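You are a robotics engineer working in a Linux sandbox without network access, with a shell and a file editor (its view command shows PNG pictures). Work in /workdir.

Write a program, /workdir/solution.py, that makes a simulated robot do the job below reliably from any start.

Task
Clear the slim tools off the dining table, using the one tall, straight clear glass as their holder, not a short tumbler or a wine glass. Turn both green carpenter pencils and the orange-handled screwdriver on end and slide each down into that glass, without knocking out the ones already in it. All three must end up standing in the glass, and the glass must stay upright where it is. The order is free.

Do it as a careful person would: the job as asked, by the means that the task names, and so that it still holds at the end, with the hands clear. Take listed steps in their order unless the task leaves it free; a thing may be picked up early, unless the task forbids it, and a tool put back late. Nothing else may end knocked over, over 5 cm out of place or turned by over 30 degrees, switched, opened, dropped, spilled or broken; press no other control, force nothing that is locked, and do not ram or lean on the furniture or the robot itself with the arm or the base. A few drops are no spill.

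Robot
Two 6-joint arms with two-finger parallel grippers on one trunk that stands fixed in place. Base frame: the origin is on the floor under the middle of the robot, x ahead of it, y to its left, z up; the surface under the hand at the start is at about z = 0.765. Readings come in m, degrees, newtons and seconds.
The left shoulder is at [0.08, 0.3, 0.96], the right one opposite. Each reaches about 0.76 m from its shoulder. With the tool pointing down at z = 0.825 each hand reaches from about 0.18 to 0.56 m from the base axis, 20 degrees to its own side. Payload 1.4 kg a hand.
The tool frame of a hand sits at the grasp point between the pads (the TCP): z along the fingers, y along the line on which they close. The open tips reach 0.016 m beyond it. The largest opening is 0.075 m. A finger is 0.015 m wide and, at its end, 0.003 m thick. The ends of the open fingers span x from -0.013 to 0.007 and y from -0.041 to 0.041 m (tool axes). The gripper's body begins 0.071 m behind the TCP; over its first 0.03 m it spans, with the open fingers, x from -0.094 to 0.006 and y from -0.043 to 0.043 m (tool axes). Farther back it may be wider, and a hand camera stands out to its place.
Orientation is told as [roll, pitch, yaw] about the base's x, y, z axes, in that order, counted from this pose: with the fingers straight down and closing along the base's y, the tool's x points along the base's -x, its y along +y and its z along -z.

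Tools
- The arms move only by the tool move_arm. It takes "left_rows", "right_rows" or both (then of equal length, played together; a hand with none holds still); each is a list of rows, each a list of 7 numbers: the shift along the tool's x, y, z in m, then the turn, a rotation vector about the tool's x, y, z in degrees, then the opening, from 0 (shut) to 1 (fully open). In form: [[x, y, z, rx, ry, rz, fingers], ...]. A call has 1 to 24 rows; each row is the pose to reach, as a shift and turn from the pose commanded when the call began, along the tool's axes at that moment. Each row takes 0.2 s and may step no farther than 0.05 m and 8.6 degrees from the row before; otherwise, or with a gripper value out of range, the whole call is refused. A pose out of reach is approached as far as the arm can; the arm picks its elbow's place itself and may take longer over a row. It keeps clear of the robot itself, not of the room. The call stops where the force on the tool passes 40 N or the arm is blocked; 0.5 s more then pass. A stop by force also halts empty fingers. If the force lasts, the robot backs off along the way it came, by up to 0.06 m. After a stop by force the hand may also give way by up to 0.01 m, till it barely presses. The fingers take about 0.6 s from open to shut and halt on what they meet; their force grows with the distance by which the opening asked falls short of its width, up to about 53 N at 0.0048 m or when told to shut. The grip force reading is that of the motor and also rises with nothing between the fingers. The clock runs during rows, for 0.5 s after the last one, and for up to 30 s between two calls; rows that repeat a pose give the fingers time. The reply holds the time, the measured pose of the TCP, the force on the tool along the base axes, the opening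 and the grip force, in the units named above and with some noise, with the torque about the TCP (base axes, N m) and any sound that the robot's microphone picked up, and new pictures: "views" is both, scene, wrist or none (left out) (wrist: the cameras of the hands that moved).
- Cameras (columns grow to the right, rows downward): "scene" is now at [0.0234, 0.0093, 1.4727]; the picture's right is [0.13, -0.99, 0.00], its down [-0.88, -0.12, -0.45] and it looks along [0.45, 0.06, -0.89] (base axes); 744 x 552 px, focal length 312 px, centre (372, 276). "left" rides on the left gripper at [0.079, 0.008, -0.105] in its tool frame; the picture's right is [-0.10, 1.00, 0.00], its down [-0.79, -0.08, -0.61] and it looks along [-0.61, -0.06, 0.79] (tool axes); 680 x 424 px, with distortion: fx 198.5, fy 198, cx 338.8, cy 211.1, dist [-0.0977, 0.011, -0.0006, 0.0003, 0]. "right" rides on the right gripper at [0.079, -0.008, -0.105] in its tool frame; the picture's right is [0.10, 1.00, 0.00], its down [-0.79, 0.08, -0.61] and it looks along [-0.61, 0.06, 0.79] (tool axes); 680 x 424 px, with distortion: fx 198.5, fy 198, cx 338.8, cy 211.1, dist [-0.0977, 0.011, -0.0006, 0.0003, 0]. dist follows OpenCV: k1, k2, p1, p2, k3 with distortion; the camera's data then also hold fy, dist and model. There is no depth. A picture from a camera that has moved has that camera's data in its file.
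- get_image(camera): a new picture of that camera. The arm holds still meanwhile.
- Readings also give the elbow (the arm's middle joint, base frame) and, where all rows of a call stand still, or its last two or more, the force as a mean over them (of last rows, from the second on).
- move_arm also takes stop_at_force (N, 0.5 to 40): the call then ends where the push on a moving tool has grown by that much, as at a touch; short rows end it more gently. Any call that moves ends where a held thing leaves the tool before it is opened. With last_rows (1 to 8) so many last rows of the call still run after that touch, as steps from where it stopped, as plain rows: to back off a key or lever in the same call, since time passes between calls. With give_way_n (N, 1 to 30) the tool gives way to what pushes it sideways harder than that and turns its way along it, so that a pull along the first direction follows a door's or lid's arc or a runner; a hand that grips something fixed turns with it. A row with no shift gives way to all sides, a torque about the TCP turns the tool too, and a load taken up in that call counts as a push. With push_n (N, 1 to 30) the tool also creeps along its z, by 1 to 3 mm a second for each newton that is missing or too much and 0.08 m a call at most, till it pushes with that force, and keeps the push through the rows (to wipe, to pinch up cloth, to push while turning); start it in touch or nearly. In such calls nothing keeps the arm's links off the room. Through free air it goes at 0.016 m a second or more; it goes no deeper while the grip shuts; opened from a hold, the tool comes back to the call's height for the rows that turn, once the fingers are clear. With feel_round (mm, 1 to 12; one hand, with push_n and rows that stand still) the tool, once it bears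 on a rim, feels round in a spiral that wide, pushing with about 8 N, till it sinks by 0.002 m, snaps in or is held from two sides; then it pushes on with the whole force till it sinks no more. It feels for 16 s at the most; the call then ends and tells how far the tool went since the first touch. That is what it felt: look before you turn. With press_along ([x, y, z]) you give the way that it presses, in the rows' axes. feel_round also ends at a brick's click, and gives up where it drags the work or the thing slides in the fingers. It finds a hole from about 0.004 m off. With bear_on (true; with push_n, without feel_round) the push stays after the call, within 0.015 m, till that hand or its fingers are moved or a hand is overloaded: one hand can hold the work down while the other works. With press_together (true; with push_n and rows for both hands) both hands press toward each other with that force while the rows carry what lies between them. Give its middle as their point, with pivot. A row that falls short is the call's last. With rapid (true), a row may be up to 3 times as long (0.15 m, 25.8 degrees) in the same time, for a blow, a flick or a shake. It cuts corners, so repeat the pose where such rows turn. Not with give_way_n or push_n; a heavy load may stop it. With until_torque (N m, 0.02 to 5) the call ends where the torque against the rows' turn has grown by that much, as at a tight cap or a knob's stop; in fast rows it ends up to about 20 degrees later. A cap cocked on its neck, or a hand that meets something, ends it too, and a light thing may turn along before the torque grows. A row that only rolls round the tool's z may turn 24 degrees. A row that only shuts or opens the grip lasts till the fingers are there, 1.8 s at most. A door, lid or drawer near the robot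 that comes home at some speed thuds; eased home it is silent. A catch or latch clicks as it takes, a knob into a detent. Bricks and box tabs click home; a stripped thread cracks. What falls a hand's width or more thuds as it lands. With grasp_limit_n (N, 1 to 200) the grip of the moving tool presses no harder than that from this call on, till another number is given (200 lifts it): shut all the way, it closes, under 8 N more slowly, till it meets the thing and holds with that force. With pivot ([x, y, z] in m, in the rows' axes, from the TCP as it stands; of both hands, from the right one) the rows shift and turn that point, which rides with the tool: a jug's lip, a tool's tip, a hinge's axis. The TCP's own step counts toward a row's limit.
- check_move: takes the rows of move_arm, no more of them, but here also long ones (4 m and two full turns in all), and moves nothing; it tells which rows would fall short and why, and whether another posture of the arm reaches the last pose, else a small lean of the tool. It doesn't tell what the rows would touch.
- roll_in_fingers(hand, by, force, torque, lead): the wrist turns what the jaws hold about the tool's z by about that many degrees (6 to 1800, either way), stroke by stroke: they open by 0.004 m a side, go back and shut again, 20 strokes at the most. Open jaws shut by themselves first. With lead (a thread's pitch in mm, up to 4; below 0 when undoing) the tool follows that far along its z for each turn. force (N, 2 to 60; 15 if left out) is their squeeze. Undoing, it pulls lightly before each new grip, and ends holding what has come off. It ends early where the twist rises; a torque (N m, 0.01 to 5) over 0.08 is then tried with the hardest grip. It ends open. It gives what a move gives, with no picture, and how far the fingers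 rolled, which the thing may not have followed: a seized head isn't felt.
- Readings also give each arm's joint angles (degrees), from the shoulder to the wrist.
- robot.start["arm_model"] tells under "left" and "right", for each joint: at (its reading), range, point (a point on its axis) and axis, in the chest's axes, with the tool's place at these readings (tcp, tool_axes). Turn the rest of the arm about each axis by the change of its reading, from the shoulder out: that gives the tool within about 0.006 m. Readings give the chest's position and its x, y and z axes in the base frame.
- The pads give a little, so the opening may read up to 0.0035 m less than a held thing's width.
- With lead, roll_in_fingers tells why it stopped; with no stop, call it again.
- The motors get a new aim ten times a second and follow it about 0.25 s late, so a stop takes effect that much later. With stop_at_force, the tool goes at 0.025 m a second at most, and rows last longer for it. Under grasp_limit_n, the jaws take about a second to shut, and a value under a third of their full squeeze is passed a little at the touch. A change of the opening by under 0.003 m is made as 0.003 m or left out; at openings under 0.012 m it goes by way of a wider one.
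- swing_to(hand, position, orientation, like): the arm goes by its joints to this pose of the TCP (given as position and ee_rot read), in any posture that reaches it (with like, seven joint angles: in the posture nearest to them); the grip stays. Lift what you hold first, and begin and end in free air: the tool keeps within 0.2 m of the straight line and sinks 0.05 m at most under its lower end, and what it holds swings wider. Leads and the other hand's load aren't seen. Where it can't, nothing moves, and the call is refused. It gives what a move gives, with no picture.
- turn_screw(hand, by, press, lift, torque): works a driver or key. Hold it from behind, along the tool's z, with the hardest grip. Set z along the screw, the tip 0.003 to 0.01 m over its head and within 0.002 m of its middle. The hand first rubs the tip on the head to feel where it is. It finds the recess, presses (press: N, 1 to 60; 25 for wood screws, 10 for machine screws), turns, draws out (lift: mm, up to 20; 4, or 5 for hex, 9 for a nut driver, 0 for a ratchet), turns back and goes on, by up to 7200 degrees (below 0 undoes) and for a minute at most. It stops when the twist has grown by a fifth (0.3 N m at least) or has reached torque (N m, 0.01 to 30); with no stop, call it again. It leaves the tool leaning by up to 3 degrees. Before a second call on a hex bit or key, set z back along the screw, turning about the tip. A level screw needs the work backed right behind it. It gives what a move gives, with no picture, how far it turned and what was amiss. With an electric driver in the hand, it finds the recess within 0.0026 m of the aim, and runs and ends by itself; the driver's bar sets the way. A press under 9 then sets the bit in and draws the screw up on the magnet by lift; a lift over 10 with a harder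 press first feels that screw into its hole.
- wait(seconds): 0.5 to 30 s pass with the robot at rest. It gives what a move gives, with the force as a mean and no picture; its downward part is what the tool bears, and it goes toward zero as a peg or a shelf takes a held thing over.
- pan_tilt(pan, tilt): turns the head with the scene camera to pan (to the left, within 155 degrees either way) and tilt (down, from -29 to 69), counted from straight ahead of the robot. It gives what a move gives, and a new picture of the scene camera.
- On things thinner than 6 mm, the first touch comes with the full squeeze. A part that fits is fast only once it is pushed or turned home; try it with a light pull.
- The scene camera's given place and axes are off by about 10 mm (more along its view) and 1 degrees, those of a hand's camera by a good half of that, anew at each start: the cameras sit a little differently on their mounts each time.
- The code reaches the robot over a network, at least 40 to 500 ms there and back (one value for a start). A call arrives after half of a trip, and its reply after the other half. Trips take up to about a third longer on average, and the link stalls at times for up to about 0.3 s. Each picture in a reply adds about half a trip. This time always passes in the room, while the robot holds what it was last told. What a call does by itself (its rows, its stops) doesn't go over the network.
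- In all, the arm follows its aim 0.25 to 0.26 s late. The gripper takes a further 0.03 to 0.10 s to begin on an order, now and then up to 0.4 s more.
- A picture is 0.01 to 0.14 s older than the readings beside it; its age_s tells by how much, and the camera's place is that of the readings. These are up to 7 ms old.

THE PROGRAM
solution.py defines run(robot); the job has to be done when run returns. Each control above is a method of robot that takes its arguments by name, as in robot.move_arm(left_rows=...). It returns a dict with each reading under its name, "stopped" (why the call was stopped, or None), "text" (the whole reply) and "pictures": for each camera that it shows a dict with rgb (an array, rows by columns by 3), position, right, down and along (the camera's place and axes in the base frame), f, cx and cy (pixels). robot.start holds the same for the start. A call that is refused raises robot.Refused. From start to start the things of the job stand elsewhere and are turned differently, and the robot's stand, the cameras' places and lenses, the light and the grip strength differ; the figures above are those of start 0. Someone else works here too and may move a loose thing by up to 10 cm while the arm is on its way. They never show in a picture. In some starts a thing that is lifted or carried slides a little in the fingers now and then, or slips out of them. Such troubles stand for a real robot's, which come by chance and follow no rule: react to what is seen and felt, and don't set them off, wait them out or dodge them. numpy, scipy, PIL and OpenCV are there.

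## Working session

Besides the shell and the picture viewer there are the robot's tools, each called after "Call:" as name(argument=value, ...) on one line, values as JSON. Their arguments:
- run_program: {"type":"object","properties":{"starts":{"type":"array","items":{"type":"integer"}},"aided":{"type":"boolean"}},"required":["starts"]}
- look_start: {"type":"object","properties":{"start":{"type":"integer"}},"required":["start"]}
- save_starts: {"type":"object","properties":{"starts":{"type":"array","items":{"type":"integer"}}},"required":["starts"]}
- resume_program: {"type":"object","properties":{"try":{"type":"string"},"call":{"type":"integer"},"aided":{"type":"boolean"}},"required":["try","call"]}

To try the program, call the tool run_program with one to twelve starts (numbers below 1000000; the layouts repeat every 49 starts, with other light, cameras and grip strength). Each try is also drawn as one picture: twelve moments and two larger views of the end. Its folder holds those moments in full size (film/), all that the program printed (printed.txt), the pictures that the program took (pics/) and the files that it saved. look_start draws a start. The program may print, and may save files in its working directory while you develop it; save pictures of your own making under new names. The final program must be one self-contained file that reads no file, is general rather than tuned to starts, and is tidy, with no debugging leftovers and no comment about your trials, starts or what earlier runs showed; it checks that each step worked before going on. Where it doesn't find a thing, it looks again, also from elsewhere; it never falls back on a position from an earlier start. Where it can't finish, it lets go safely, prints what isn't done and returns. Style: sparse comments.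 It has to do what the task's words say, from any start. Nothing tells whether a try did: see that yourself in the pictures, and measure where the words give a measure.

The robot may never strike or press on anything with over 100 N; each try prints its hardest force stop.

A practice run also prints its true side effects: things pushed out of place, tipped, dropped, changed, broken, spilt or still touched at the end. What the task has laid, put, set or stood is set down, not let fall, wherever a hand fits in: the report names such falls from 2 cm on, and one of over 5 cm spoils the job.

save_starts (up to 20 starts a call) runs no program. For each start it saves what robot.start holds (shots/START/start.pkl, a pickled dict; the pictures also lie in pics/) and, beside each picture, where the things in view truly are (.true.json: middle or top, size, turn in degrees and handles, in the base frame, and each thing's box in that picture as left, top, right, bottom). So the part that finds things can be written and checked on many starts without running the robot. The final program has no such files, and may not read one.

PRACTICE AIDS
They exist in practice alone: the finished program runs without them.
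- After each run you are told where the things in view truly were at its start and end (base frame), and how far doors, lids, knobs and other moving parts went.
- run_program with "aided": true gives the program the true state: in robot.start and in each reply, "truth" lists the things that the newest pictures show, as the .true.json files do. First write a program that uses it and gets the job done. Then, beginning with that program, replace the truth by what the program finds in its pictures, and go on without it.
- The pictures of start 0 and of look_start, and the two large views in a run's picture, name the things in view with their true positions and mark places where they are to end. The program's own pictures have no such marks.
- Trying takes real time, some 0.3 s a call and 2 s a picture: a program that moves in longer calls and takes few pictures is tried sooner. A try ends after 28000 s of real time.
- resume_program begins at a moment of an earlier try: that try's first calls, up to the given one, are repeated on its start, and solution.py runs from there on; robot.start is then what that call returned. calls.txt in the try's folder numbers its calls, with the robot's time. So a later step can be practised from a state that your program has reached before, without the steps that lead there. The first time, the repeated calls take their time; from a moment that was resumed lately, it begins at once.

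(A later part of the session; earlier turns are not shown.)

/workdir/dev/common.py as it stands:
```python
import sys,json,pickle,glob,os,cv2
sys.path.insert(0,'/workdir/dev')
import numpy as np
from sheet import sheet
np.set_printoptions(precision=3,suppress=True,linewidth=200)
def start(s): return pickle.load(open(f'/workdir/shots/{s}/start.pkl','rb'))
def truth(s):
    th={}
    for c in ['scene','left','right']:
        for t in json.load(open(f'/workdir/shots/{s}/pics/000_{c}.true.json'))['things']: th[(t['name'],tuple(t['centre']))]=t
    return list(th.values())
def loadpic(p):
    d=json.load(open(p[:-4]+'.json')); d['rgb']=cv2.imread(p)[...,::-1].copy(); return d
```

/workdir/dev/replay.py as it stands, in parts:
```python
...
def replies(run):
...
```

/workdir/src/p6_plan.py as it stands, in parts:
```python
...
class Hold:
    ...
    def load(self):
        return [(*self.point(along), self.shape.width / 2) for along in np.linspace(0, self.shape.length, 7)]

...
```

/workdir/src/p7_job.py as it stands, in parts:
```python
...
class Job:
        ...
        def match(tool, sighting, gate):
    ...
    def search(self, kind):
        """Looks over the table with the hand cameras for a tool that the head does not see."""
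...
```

```bash
cd /workdir && cat src/p1_kin.py src/p3_est.py src/p4_room.py
```

```text
# Arm model

SIDE = {"left": 1.0, "right": -1.0}
UPPER, FORE, WRIST, HAND, CRANK = 0.264, (0.245, 0.0, 0.06), 0.074, 0.1663, 0.044
LINKS = ((1, (0, 0, UPPER)), (1, FORE), (1, (WRIST, 0, 0)), (2, (0, 0, 0)), (0, (HAND, 0, -CRANK)))
MASSES = ((1.4, (0, 0, 0.132)), (1.0, (0.122, 0, 0.03)), (0.45, (0.037, 0, 0)), (0.35, (0.03, 0, 0)),
          (0.7, (0.076, 0, -0.014)))
TOOL_AXES = np.array([[0.0, 0, 1], [0, 1, 0], [-1, 0, 0]])
LOWEST, HIGHEST = np.radians([[-148, -88, -88, -88, -88, -118], [148, 118, 85, 88, 88, 118]])
FRICTION = np.radians([0.2, 0.55, 0.42, 0.27, 0.32, 0.33])
PARKED = np.radians([0, -40, 0, 25, 0, 0])
WIDEST = 0.075
CAMERA, GAZE = np.array([0.079, 0.0, -0.105]), np.array([-0.5, 0.0, 0.866])
PLATE_LOW, PLATE_HIGH = np.array([-0.07, -0.42, 0.83]), np.array([0.165, 0.42, 0.87])

# Balls (x, y, z, radius) that cover the links, keyed by their frame in chain().
LINK_BALLS = {
    0: [(0, 0, z, 0.05) for z in (0.13, 0.2, 0.264)],
    1: [(x, 0, 0.06, 0.045) for x in (0.0, 0.06, 0.12, 0.18, 0.245)],
    2: [(WRIST, 0, z, 0.035) for z in (0.0, 0.035, 0.07)],
    5: [(-0.044, 0, -0.16, 0.035), (-0.044, 0, -0.12, 0.035), (0.088, 0, -0.119, 0.027), (0.03, 0, -0.12, 0.015)]
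       + [(x, y, -0.082, 0.018) for x in (-0.078, -0.044, -0.01) for y in (-0.027, 0.027)],
}
FINGER_BALLS = np.array([(0, 0.001, 0.01, 0.006), (-0.008, 0.002, -0.004, 0.012), (-0.016, 0.005, -0.028, 0.02),
                         (-0.05, 0.008, -0.05, 0.018), (-0.014, 0.01, -0.056, 0.02), (-0.08, 0.008, -0.062, 0.014)])
LINK_COUNT = sum(map(len, LINK_BALLS.values()))


def joints(hand, reply):
    a, side = reply[hand + "_joint angles"], SIDE[hand]
    return np.radians([-side * a[0], a[1], a[3] - 90, a[4], side * (a[5] - 90), -side * a[6]])


def mount(hand):
    return np.array([0.06, 0.3 * SIDE[hand], 0.96])


def chain(hand, q):
    """Place and axes of each link from the upper arm out; the last is the tool's."""
    axes = turn(2, q[..., 0])
    place = mount(hand) + 0.02 * axes[..., 0]
    frames = []
    for i, (axis, link) in enumerate(LINKS, 1):
        axes = axes @ turn(axis, q[..., i])
        frames.append((place, axes))
        place = place + axes @ link
    return frames + [(place, axes @ TOOL_AXES)]


def forward(hand, q):
    return chain(hand, q)[-1]


def inverse(hand, place, axes):
    """Joint angles for a tool pose, and their slack to the nearest limit (below 0: out of reach)."""
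    wrist = place - CRANK * axes[..., 0] - HAND * axes[..., 2] - mount(hand)
    swing = np.arctan2(wrist[..., 1], wrist[..., 0])
    rest = turn(2, -swing) @ axes @ TOOL_AXES.T
    pitch = np.arctan2(-rest[..., 2, 0], rest[..., 0, 0])
    x = np.hypot(wrist[..., 0], wrist[..., 1]) - 0.02 - WRIST * np.cos(pitch)
    z = wrist[..., 2] + WRIST * np.sin(pitch)
    fore = np.linalg.norm(FORE)
    cosine = np.clip((x * x + z * z - UPPER ** 2 - fore ** 2) / (2 * UPPER * fore), -1, 1)
    bend = np.arccos(cosine)
    shoulder = np.arctan2(x, z) - np.arctan2(fore * np.sin(bend), UPPER + fore * cosine)
    elbow = bend - np.arctan2(FORE[0], FORE[2])
    q = vector(swing, shoulder, elbow, (pitch - shoulder - elbow + np.pi) % (2 * np.pi) - np.pi,
               np.arcsin(np.clip(rest[..., 1, 0], -1, 1)), np.arctan2(-rest[..., 1, 2], rest[..., 1, 1]))
    return q, np.minimum(np.minimum(q - LOWEST, HIGHEST - q).min(-1), (bend - 0.15) / 2)


def gravity(hand, q):
    """Torque of the arm's weight on each joint."""
    frames = chain(hand, q)
    torque = np.zeros(np.shape(q))
    for k, (mass, centre) in enumerate(MASSES):
        point = frames[k][0] + frames[k][1] @ centre
        for j in range(k + 1):
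            place, axes = frames[j]
            torque[..., j + 1] += dot(np.cross(point - place, -9.81 * mass * UP), axes[..., LINKS[j][0]])
    return torque


def balls(hand, q, width, load=()):
    """Centres and radii of balls over the links, then the fingers, then the load."""
    frames = chain(hand, q)
    fingers = FINGER_BALLS + (0, width / 2, 0, 0)
    groups = list(LINK_BALLS.items()) + [(5, fingers), (5, fingers * (1, -1, 1, 1)), (5, load)]
    groups = [(frames[k], np.reshape(group, (-1, 4))) for k, group in groups]
    centres = [place[..., None, :] + group[:, :3] @ np.swapaxes(axes, -1, -2) for (place, axes), group in groups]
    return np.concatenate(centres, -2), np.concatenate([group[:, 3] for _, group in groups])


def hand_axes(ahead, above, tilt):
    """Tool axes with the camera's side toward ahead and the fingers tilted toward it from straight down."""
    cos, sin = np.cos(tilt)[..., None], np.sin(tilt)[..., None]
    x, z = cos * ahead + sin * above, sin * ahead - cos * above
    return np.stack([x, np.cross(z, x), z], -1)


# Estimation

class Belief:
    """Kalman filter over the errors of the joints and cameras and the places of things."""

    def __init__(self, start):
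        self.mean, self.cover, self.slots = np.zeros(0), np.zeros((0, 0)), {}
        self.reset("scene camera", np.zeros(6), [0.01, 0.01, 0.018] + [0.02] * 3)
        for hand in SIDE:
            self.reset(hand + " camera", np.zeros(6), [0.006] * 3 + [0.01] * 3)
            self.reset(hand + " offset", np.zeros(6), np.radians([1.4, 2.2, 2.2, 2.8, 2, 2.8]))
            self.reset(hand + " sag", np.radians([0, 0.08, 0.04, 0.65, 0.9, 0.4]),
                       np.radians([0, 0.03, 0.05, 0.25, 0.45, 0.5]))
            q = joints(hand, start)
            self.update(lambda s: (self.tool_pose(hand, q, s)[0] - forward(hand, q)[0]) / 0.004)

    def __getitem__(self, name):
        return self.mean[self.slots[name]]

    def reset(self, name, value, sigma):
        if name not in self.slots:
            self.slots[name] = slice(len(self.mean), len(self.mean) + len(value))
            self.mean, self.cover = np.pad(self.mean, (0, len(value))), np.pad(self.cover, (0, len(value)))
        slot = self.slots[name]
        self.mean[slot] = value
        self.cover[slot, :] = self.cover[:, slot] = 0
        self.loosen(name, sigma)

    def loosen(self, name, sigma):
        slot = self.slots[name]
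        self.cover[slot, slot] += np.eye(slot.stop - slot.start) * np.square(sigma)

    def update(self, misfit, gate=np.inf):
        """Takes in a measurement unless it surprises by more than gate; returns the surprise.

        misfit maps a batch of states to errors in standard deviations.
        """
        mean, nudges = self.mean, np.vstack([np.zeros(len(self.mean)), 1e-6 * np.eye(len(self.mean))])
        for _ in range(3):
            errors = misfit({name: (mean + nudges)[:, slot] for name, slot in self.slots.items()})
            slope = (errors[1:] - errors[0]).T / 1e-6
            news = errors[0] + slope @ (self.mean - mean)
            weight = np.linalg.inv(slope @ self.cover @ slope.T + np.eye(len(news)))
            gain = self.cover @ slope.T @ weight
            mean = self.mean - gain @ news
        surprise = news @ weight @ news
        if surprise < gate:
            cover = self.cover - gain @ slope @ self.cover
            self.mean, self.cover = mean, (cover + cover.T) / 2
        return surprise

    def joint_error(self, hand, q, state=None):
        state = state or self
        return state[hand + " offset"] + state[hand + " sag"] * gravity(hand, q)

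    def true_joints(self, hand, q, state=None):
        return q + self.joint_error(hand, q, state)

    def tool_pose(self, hand, q, state=None):
        return forward(hand, self.true_joints(hand, q, state))

    def solve(self, hand, place, axes):
        """Joint readings at which the tool truly has this pose, and their slack."""
        q, slack = inverse(hand, place, axes)
        q = q - self.joint_error(hand, q - self.joint_error(hand, q))
        return q, np.minimum(slack, np.minimum(q - LOWEST, HIGHEST - q).min(-1))

    def camera_pose(self, view, state=None):
        error = (state or self)[view.camera + " camera"]
        eye, axes = view.told
        eye, axes = eye + apply(axes, error[..., :3]), axes @ Rotation.from_rotvec(error[..., 3:]).as_matrix()
        if view.camera in SIDE:
            told_place, told_axes = forward(view.camera, view.q[view.camera])
            place, tool_axes = self.tool_pose(view.camera, view.q[view.camera], state)
            swing = tool_axes @ told_axes.T
            eye, axes = place + apply(swing, eye - told_place), swing @ axes
        return eye, axes

    def correct(self, view):
        view.eye, view.axes = self.camera_pose(view)
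        return view

    def point_misfit(self, view, pixel, model, noise):
        """Measurement: the point model(state) shows at this pixel."""
        ray = view.rays(pixel)
        first = unit(np.cross(ray, (0, 1, 0)))
        sideways = np.array([first, np.cross(ray, first)]).T * view.focal[0] / noise

        def misfit(state):
            eye, axes = self.camera_pose(view, state)
            return apply(np.swapaxes(axes, -1, -2), unit(model(state) - eye)) @ sideways
        return misfit

    def rod_misfit(self, view, pixels, clear, model, noise):
        """Measurement: both pixels lie on the line through the points model(state), and the clear ones at them."""
        rays = view.rays(pixels)

        def misfit(state):
            eye, axes = self.camera_pose(view, state)
            ends = [point - eye for point in model(state)]
            normal = unit(np.cross(*ends))
            across, along = [], []
            for ray, end, is_clear in zip(rays, ends, clear):
                seen = axes @ ray
                sigmas = [np.hypot(0.6 / view.focal[0], n / np.linalg.norm(end[0])) for n in noise]
                across.append(dot(normal, seen) / sigmas[0])
                along.append(is_clear * dot(np.cross(normal, unit(end)), seen) / sigmas[1])
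            return vector(*across, *along)
        return misfit


# Obstacles and paths

def hidden(view, points, margin=0.01):
    """Which points the robot itself covers in this picture."""
    reach = np.linalg.norm(points - view.eye, axis=-1)
    rays = (points - view.eye) / reach[..., None]
    covered = np.zeros(reach.shape, bool)
    for hand in SIDE:
        if hand != view.camera:
            centres, radii = balls(hand, view.q[hand], view.width[hand])
            for centre, radius in zip([*centres, mount(hand)], [*radii, 0.06]):
                along = rays @ (centre - view.eye)
                miss = dot(centre - view.eye, centre - view.eye) - along ** 2
                covered |= (miss < (radius + margin) ** 2) & (along > 0) & (along < reach)
    share = (PLATE_HIGH[2] - view.eye[2]) / np.minimum(rays[..., 2], -1e-6)
    over = view.eye[:2] + share[..., None] * rays[..., :2]
    on_plate = np.all((over > PLATE_LOW[:2] - margin) & (over < PLATE_HIGH[:2] + margin), -1)
    return covered | on_plate & (share > 0) & (share < reach)


def behind_glass(view, points, glass, top=RIM):
    """Which points show within the outline of the glass."""
    axis = glass + np.linspace(TABLE, top, 12)[:, None] * UP - view.eye
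    rays = unit(points - view.eye)[..., None, :]
    return np.linalg.norm(np.cross(rays, axis), axis=-1).min(-1) < GLASS_RADIUS + 0.008


def crowding(gap, wanted, least):
    """Cost of having less room than wanted; endless under least."""
    return np.where(gap < least, np.inf, np.square(np.clip((wanted - gap) / (wanted - least), 0, None)))


class Room:
    """The table's outline and what stands on it, as upright prisms and lying rods."""

    CELL, CORNER = 0.005, np.array([-0.4, -1.1])

    def __init__(self, belief):
        self.belief = belief
        xs, ys = (self.CORNER[i] + self.CELL * np.arange(n) for i, n in enumerate((320, 440)))
        self.cells = vector(xs[:, None], ys[None], TABLE)
        plate = np.all((self.cells > PLATE_LOW - UP) & (self.cells < PLATE_HIGH), -1)
        self.fixed = [(self.distances(plate), PLATE_HIGH[2]), (self.distances(self.disc((-0.02, 0), 0.06)), 1.6),
                      (self.distances(self.disc(mount("left"), 0.045) | self.disc(mount("right"), 0.045)), 0.99)]
        self.prisms, self.inland, self.free = [], None, None
        self.glass, self.glass_top, self.rods = None, RIM, {}

    def disc(self, centre, radius):
        return np.linalg.norm(self.cells[..., :2] - np.asarray(centre)[:2], axis=-1) < radius

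    def distances(self, mask):
        return ndimage.distance_transform_edt(~mask) * self.CELL if mask.any() else np.ones(mask.shape)

    def lookup(self, field, points):
        index = (points[..., :2] - self.CORNER) / self.CELL
        return ndimage.map_coordinates(field, index.reshape(-1, 2).T, order=1, mode="nearest").reshape(index.shape[:-1])

    def morph(self, mask, operation, size):
        kernel = cv2.getStructuringElement(cv2.MORPH_ELLIPSE, (int(size / self.CELL) | 1,) * 2)
        return cv2.morphologyEx(mask.astype(np.uint8), operation, kernel) > 0

    def larger(self, mask, area):
        labels = ndimage.label(mask, np.ones((3, 3)))[0]
        return mask & (np.bincount(labels.ravel())[labels] * self.CELL ** 2 > area)

    def hulls(self, mask):
        outlines = cv2.findContours(mask.astype(np.uint8), cv2.RETR_EXTERNAL, cv2.CHAIN_APPROX_SIMPLE)[0]
        filled = np.zeros(mask.shape, np.uint8)
        for outline in outlines:
            cv2.fillConvexPoly(filled, cv2.convexHull(outline), 1)
        return filled > 0

    def scan(self, views):
        """Finds the table as the hull of the largest bright plain area, and what covers it."""
        seen, white, floor = np.zeros((3,) + self.cells.shape[:2])
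        for view in views:
            shown = view.shows(self.cells) & ~hidden(view, self.cells, 0.02)
            seen += shown
            white += shown * view.sample(view.white, self.cells)
            floor += shown & (view.sample(view.orange, self.cells) > 0.1)
        self.seen, self.covered = seen > 0, white + floor < 0.5 * seen
        labels, count = ndimage.label(self.morph(white > 0.5 * seen, cv2.MORPH_OPEN, 0.04))
        if not count:
            raise Trouble("the table is not in sight")
        table = self.hulls(labels == np.bincount(labels[labels > 0]).argmax())
        self.inland = self.distances(~table) - self.distances(table)

    def furnish(self, view, tools, rims):
        """Broad dark areas count as bottles, other marks as plates; tools and the glass are left out."""
        covered = self.covered.copy()
        spots = self.cells[covered]
        own = np.zeros(len(spots), bool) if self.glass is None else behind_glass(view, spots, self.glass, self.glass_top)
        for a, b in tools:
            own |= to_segment(spots, a, b) < 0.045
        covered[covered] = ~own
        solid = self.morph(self.morph(covered, cv2.MORPH_CLOSE, 0.02), cv2.MORPH_OPEN, 0.025)
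        seeds = self.morph(solid, cv2.MORPH_OPEN, 0.065) & (self.inland > 0.035)
        tall = self.morph(ndimage.binary_dilation(seeds, iterations=60, mask=solid), cv2.MORPH_CLOSE, 0.12)
        tall, low = self.hulls(self.larger(tall, 0.012)), self.larger(covered & (self.inland > 0.035), 0.0005)
        tall |= (self.distances(tall) < 0.06) & ~self.seen
        glasses = np.any([self.disc(rim, 0.04) for rim in rims] + [np.zeros_like(low)], 0)
        self.prisms = [(self.distances(tall), TABLE + 0.32), (self.distances(glasses), TABLE + 0.18),
                       (self.distances(low), TABLE + 0.04)]
        self.free = np.minimum(self.inland, self.distances(tall | low | glasses | ~self.seen))

    def from_things(self, points, skip=()):
        z = points[..., 2]
        gaps = [np.hypot(self.lookup(field, points), np.maximum(z - top, 0)) for field, top in self.fixed + self.prisms]
        if self.glass is not None and "glass" not in skip:
            outside = np.linalg.norm(points[..., :2] - self.glass[:2], axis=-1) - GLASS_RADIUS
            gaps.append(np.hypot(np.maximum(outside, 0), np.maximum(z - self.glass_top, 0)))
        gaps += [to_segment(points, a, b) - radius for name, (a, b, radius) in self.rods.items() if name not in skip]
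        return np.min(gaps, 0)

    def gaps(self, hand, q, width, load=(), skip=()):
        """Room around each ball of the arm: to the things and the parked other arm, and to the table."""
        centres, radii = balls(hand, self.belief.true_joints(hand, q), width, load)
        other = chain("left" if hand == "right" else "right", PARKED)
        parked = [to_segment(centres, other[i][0], other[j][0]) - 0.09 for i, j in ((0, 1), (1, 2), (2, 5))]
        return np.min([self.from_things(centres, skip), *parked], 0) - radii, centres[..., 2] - TABLE - radii

    def route(self, hand, start, goal, width, load=()):
        """A smooth joint path that keeps its distance, found by bending a Bezier curve at random."""
        t = np.linspace(0, 1, 40)[:, None]
        basis = np.array([1, 4, 6, 4, 1]) * t ** np.arange(5) * (1 - t) ** np.arange(4, -1, -1)
        random = np.random.default_rng(0)
        best = np.linspace(start, goal, 5)
        for scale in (0.7, 0.7, 0.5, 0.5, 0.35, 0.25, 0.2, 0.15, 0.1, 0.1):
            knots = np.tile(best, (50, 1, 1))
            knots[1:, 1:4] += scale * random.random((49, 1, 1)) * (random.normal(size=(49, 3, 6)) * 0.6
                                                                    + random.normal(size=(49, 1, 6)))
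            knots[1:8, 1:4, 1] = best[1:4, 1] - scale * np.linspace(0.2, 1.5, 7)[:, None]
            knots[:, 1:4] = np.clip(knots[:, 1:4], LOWEST + 0.06, HIGHEST - 0.06)
            paths = basis @ knots
            things, table = self.gaps(hand, paths, width, load)
            gap = np.minimum(things.min(-1), table.min(-1) + 0.01)
            places = forward(hand, paths)[0]
            steps = np.linalg.norm(np.diff(paths, axis=1), axis=-1) + 3 * np.linalg.norm(np.diff(places, axis=1), axis=-1)
            toll = 1 + 12 * np.square(np.clip(1 - gap / 0.07, 0, None)) + 200 * np.clip(1 - gap / 0.02, 0, None)
            if len(load):
                toll += 30 * np.clip(0.08 - self.lookup(self.inland, places), 0, 0.1) + 3 * (places[..., 2] - TABLE)
            choice = np.argmin(dot(steps, toll[:, 1:] + toll[:, :-1]))
            best, path, gap = knots[choice], paths[choice], gap[choice]
        trace("   route", hand, "gap", gap.min(), "ends", gap[0], gap[-1])
        if gap.min() < min(0.01, gap[0] - 0.004, gap[-1] - 0.004):
            raise Trouble(f"no free path for the {hand} arm")
        return path
```

```bash
cd /workdir && cat dev/replay.py dev/trace.py dev/t10.py; cat dev/lg.sh; ls; ls dev
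```

```text
# replay a run's recorded replies through a solution; stop when trace call number `upto` has been served and the next is asked
import os,sys,glob,pickle,importlib.util,numpy as np,cv2
os.makedirs('/tmp/rp',exist_ok=True); os.chdir('/tmp/rp')
class Stop(BaseException): pass
def load(path):
    spec=importlib.util.spec_from_file_location('sol',path); m=importlib.util.module_from_spec(spec); spec.loader.exec_module(m); return m
def replies(run):
    d='/workdir/runs/'+run; R=[]
    with open(d+'/replies.pkl','rb') as f:
        while True:
            try: R.append(pickle.load(f))
            except EOFError: break
    files=sorted(p for p in glob.glob(d+'/pics/*.png') if not os.path.basename(p).startswith('000'))
    k=0
    for i,r in enumerate(R):
        for c,p in (r.get('pictures') or {}).items():
            if i==0: p['file']=f'{d}/pics/000_{c}.png'
            else: p['file']=files[k]; k+=1; assert c in p['file'],(c,p['file'])
    return R
def fill(r):
    for p in (r.get('pictures') or {}).values():
        if 'rgb' not in p: p['rgb']=cv2.imread(p['file'])[...,::-1].copy()
    return r
class Robot:
    class Refused(Exception): pass
    def __init__(s,R,upto): s.R,s.n,s.upto=R,1,upto; s.start=fill(R[0])
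    def _next(s,**k):
        if s.n>=s.upto or s.n>=len(s.R): raise Stop
        s.n+=1; return fill(s.R[s.n-1])
    move_arm=get_image=pan_tilt=wait=_next
def replay(run,upto,path=None,log=False):
    S=load(path or f'/workdir/runs/{run}/solution.py'); R=replies(run); rob=Robot(R,upto)
    S._T['log']=sys.stdout if log else open(os.devnull,'w'); S.trace_room=lambda j:None
    if os.path.exists('replies.pkl'): os.remove('replies.pkl')
    S.trace_note(rob.start); job=S.Job(rob)
    try: job.work()
    except Stop: pass
    return S,job,R
def view(S,job,R,call):
    r=fill(R[call-1]); cam=list(r['pictures'])[0]
    import types
    m=[x for x in R[:call] if 'left_joint angles' in x][-1]
    arms={h:types.SimpleNamespace(q=S.joints(h,m),width=m[h+'_width']) for h in S.SIDE}
    return job.belief.correct(S.View(r,cam,arms))
def crop(run,calls,out='/workdir/dev/a.png',k=3,box=None,cols=3):
    R=replies(run); ims=[]
    for c in calls:
        for cam,p in R[c-1]['pictures'].items():
            im=cv2.imread(p['file']); x0,y0,x1,y1=box or (0,0,im.shape[1],im.shape[0])
            im=cv2.resize(im[y0:y1,x0:x1],None,fx=k,fy=k,interpolation=cv2.INTER_CUBIC); cv2.putText(im,f'{run[4:]} {c}',(2,14),0,0.5,(0,0,255),1); ims.append(im)
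    return ims
def save(ims,cols=3,out='/workdir/dev/a.png'):
    h=max(i.shape[0] for i in ims); w=max(i.shape[1] for i in ims)
    ims=[np.pad(i,((0,h-i.shape[0]),(0,w-i.shape[1]),(0,0))) for i in ims]
    while len(ims)%cols: ims.append(ims[0]*0)
    cv2.imwrite(out,np.vstack([np.hstack(ims[i:i+cols]) for i in range(0,len(ims),cols)]))
import pickle as _pickle, time as _time
_T = dict(log=open("log.txt", "w"), truth=None, time=0.0, calls=0, t0=_time.process_time())
np.set_printoptions(precision=4, suppress=True, linewidth=200)
def trace(*a):
    print(f"[{_T['calls']:3d} {_T['time']:6.1f}]", *[round(float(x), 4) if isinstance(x, (float, np.floating)) else x for x in a], file=_T["log"], flush=True)
def trace_note(reply):
    _T["time"] = reply.get("time", _T["time"]); _T["calls"] += 1
    if "truth" in reply: _T["truth"] = reply["truth"]
    with open("replies.pkl", "ab") as f:
        _pickle.dump({k: (v if k != "pictures" else {c: {a: b for a, b in d.items() if a != "rgb"} for c, d in v.items()}) for k, v in reply.items()}, f)
def trace_reply(arm, reply, aim):
    trace_note(reply)
    q = joints(arm.hand, reply); p = forward(arm.hand, q)[0]
    trace("   move", arm.hand[0], p.round(3), "lag", ((p - forward(arm.hand, aim)[0]) * 1000).round(1), "q", np.degrees(q).round(0), "w", reply[arm.hand + "_width"], "F", reply[arm.hand + "_force"], reply["stopped"] or "", ("SOUND " + str(reply.get("sound"))) if reply.get("sound") else "")
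def trace_true(name):
    out = []
    for t in _T["truth"] or []:
        if name in t["name"]: out.append(t)
    return out
def _true_line(t, kind):
    import math
    y, p = math.radians(t["yaw"]), math.radians(t.get("tilt", 0) or 0)
    return np.array(t["centre"]), np.array([math.cos(y), math.sin(y), 0])
def trace_belief(job, what, seen):
    out = []
    for tool in job.tools:
        butt, way = tool.line(job.belief); mid = butt + way * tool.shape.length / 2
        ts = trace_true(tool.kind)
        if ts:
            t = min(ts, key=lambda t: np.linalg.norm(np.array(t["centre"]) - mid)); c, w = _true_line(t, tool.kind)
            out.append(f"{tool.name}: {((mid - c)[:2] * 1000).round(0)} {np.degrees(np.arctan2(np.cross(w, way)[2], w @ way)):.0f}d")
        else: out.append(f"{tool.name}: at {mid[:2].round(3)}")
    if job.room.glass is not None:
        ts = trace_true("tall glass")
        out.append(f"glass {((job.belief['glass'] - ts[0]['centre'][:2]) * 1000).round(0)}" if ts else f"glass at {job.belief['glass'].round(3)}")
    trace("  look", what, seen, "|", " | ".join(out))
def trace_hold(job):
    arm, kind = job.carried[:2]
    hold = job.hold(); p, R = job.pose(arm); mid = p + R @ hold.point(hold.shape.length / 2); way = R @ hold.way
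    ts = trace_true(kind); s = ""
    if ts:
        t = min(ts, key=lambda t: np.linalg.norm(np.array(t["centre"]) - mid))
        s = f"mid err {((mid - t['centre']) * 1000).round(0)} true tilt {t.get('tilt')} yaw {t['yaw']} mine tilt {np.degrees(np.arcsin(abs(way[2]))):.0f} yaw {np.degrees(np.arctan2(way[1], way[0])):.0f}"
    g = trace_true("tall glass")
    trace("   hold", (hold.state * [1000, 1000, 1000, 57.3, 57.3]).round(1), s, *((g[0]["centre"], g[0].get("tilt")) if g else ()))
def trace_room(job):
    r = job.room
    img = np.zeros(r.inland.shape + (3,), np.uint8); img[r.inland > 0] = 110; img[~r.seen] //= 2
    for (f, _), c in zip(r.prisms[::-1], ((255, 200, 0), (0, 255, 255), (0, 0, 255))): img[f == 0] = c
    for a, b, _ in r.rods.values():
        cv2.line(img, *[tuple(((p[:2] - r.CORNER) / r.CELL)[::-1].astype(int).tolist()) for p in (a, b)], (0, 255, 0), 2)
    if r.glass is not None: cv2.circle(img, tuple(((r.glass[:2] - r.CORNER) / r.CELL)[::-1].astype(int).tolist()), 6, (255, 255, 255), 1)
    cv2.imwrite(f"room_{_T['calls']:03d}.png", img[::-1, ::-1])
import os,sys; os.chdir('/tmp'); sys.path.insert(0,'/workdir'); sys.path.insert(0,'/workdir/dev')
from common import *
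import solution as S, time, types
S._T['log']=open(os.devnull,'w')
for s in ([int(a) for a in sys.argv[1:]] or range(40)):
    st=start(s); th=truth(s)
    job=S.Job(types.SimpleNamespace(start=st)); r=job.room
    tall=np.zeros(r.cells.shape[:2],bool)
    for t in th:
        if 'bottle' in t['name']: tall|=r.disc(t['centre'],0.05)
    r.prisms=[(r.distances(tall),1.08)]; r.inland=np.ones(tall.shape); r.free=np.minimum(r.distances(tall),r.cells[...,0]-0.17)
    job.belief.reset('glass',[t for t in th if t['name']=='tall glass'][0]['centre'][:2],0.01); r.glass=np.zeros(3)
    for t in th:
        for k in S.SHAPES:
            if k in t['name']:
                tool=S.Tool(k,f'{k}{len(job.tools)}'); w=S.level(np.radians(t['yaw'])); mid=t['centre']+w*(np.mean(tool.shape.marks)-tool.shape.length/2)
                job.belief.reset(tool.name,[mid[0],mid[1],np.radians(t['yaw'])],0.01); job.tools.append(tool)
    job.refresh(); out=[]; t0=time.time()
    for tool in sorted(job.tools,key=lambda t:t.kind):
        p=job.planner.plan(tool,*tool.line(job.belief))
        out.append(f"{tool.kind[0]} {p.cost:4.1f} "+(f"{p.hand[0]} {p.grip.at:.3f} {p.grip.side:+d} {p.grip.tilt:3.0f} {p.grip.lean} {p.grip.skew} {'RELAY' if p.target else '     '}" if p.hand else '-'))
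    print(s,' | '.join(out),f'{time.time()-t0:.1f}s')
#!/bin/bash
# lg.sh run pattern from to
awk -v a=${3:-0} -v b=${4:-9999} '{n=substr($0,2,3)+0; if (n>=a && n<=b) print}' /workdir/runs/$1/log.txt | grep -E "$2" | sed -E 's/np\.(float64|True_|False_)\(?/\1/g; s/float64//g; s/  +/ /g; s/array//g' | cut -c1-${W:-170}
dev
log.txt
pics
runs
shots
solution.py
src
src_v1
start0
a.png
b.png
build.py
cache
common.py
crops.py
exp1.py
exp1_body.py
exp2.py
exp3.py
exp4.py
exp5.py
fit1.py
k0.py
kin.py
lg.sh
list.py
obs.pkl
replay.py
shadow.py
sheet.py
t1.py
t10.py
t11.py
t12.py
t13.py
t14.py
t15.py
t16.py
t2.py
t3.py
t4.py
t5.py
t6.py
t7.py
t8.py
t9.py
tops.py
trace.py
tt.py
vis.py
x16.py
x17.py
x18.py
x19.py
x20.py
x21.py
```

```bash
cd /workdir && cat > dev/t17.py <<'E'
import sys,glob,pickle,re
for d in sorted(glob.glob('/workdir/runs/'+sys.argv[1]+'*/replies.pkl')):
    with open(d,'rb') as f:
        i=0
        while True:
            try: r=pickle.load(f)
            except EOFError: break
            i+=1
            t=r.get('text','')
            lines=[l for l in t.split('\n') if not re.match(r'^(time|left_|right_|chest|head pan|[a-z]+ camera|pictures?)',l)]
            odd=[l for l in lines if re.search('reach|short|meet|stop|block|sound|hear',l)]
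            if odd: print(d.split('/')[3],i,' / '.join(odd)[:260])
E
python3 dev/t17.py 01[2-4] | head -40
```

```text
014_start13 164 right hand out of reach, approached as far as the arm can: row 1 (row 1: the arm can't take that pose from this posture; short by 0.0 m and 3.0 degrees)
014_start22 28 stopped in row 6 (left hand): the held thing left the tool; the commanded pose is now the measured one
014_start26 73 stopped in row 6 (right hand): the held thing left the tool; the commanded pose is now the measured one
014_start26 134 right hand out of reach, approached as far as the arm can: row 1 (row 1: the arm would meet the robot's body; short by 0.009 m and 0.0 degrees)
014_start26 135 right hand out of reach, approached as far as the arm can: row 3 (row 3: the arm would meet the robot's body; short by 0.003 m and 0.0 degrees)
014_start27 140 stopped in row 5 (right hand): the held thing left the tool; the commanded pose is now the measured one
014_start29 24 stopped in row 5 (right hand): the held thing left the tool; the commanded pose is now the measured one
014_start29 178 stopped in row 5 (left hand): the held thing left the tool; the commanded pose is now the measured one
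```

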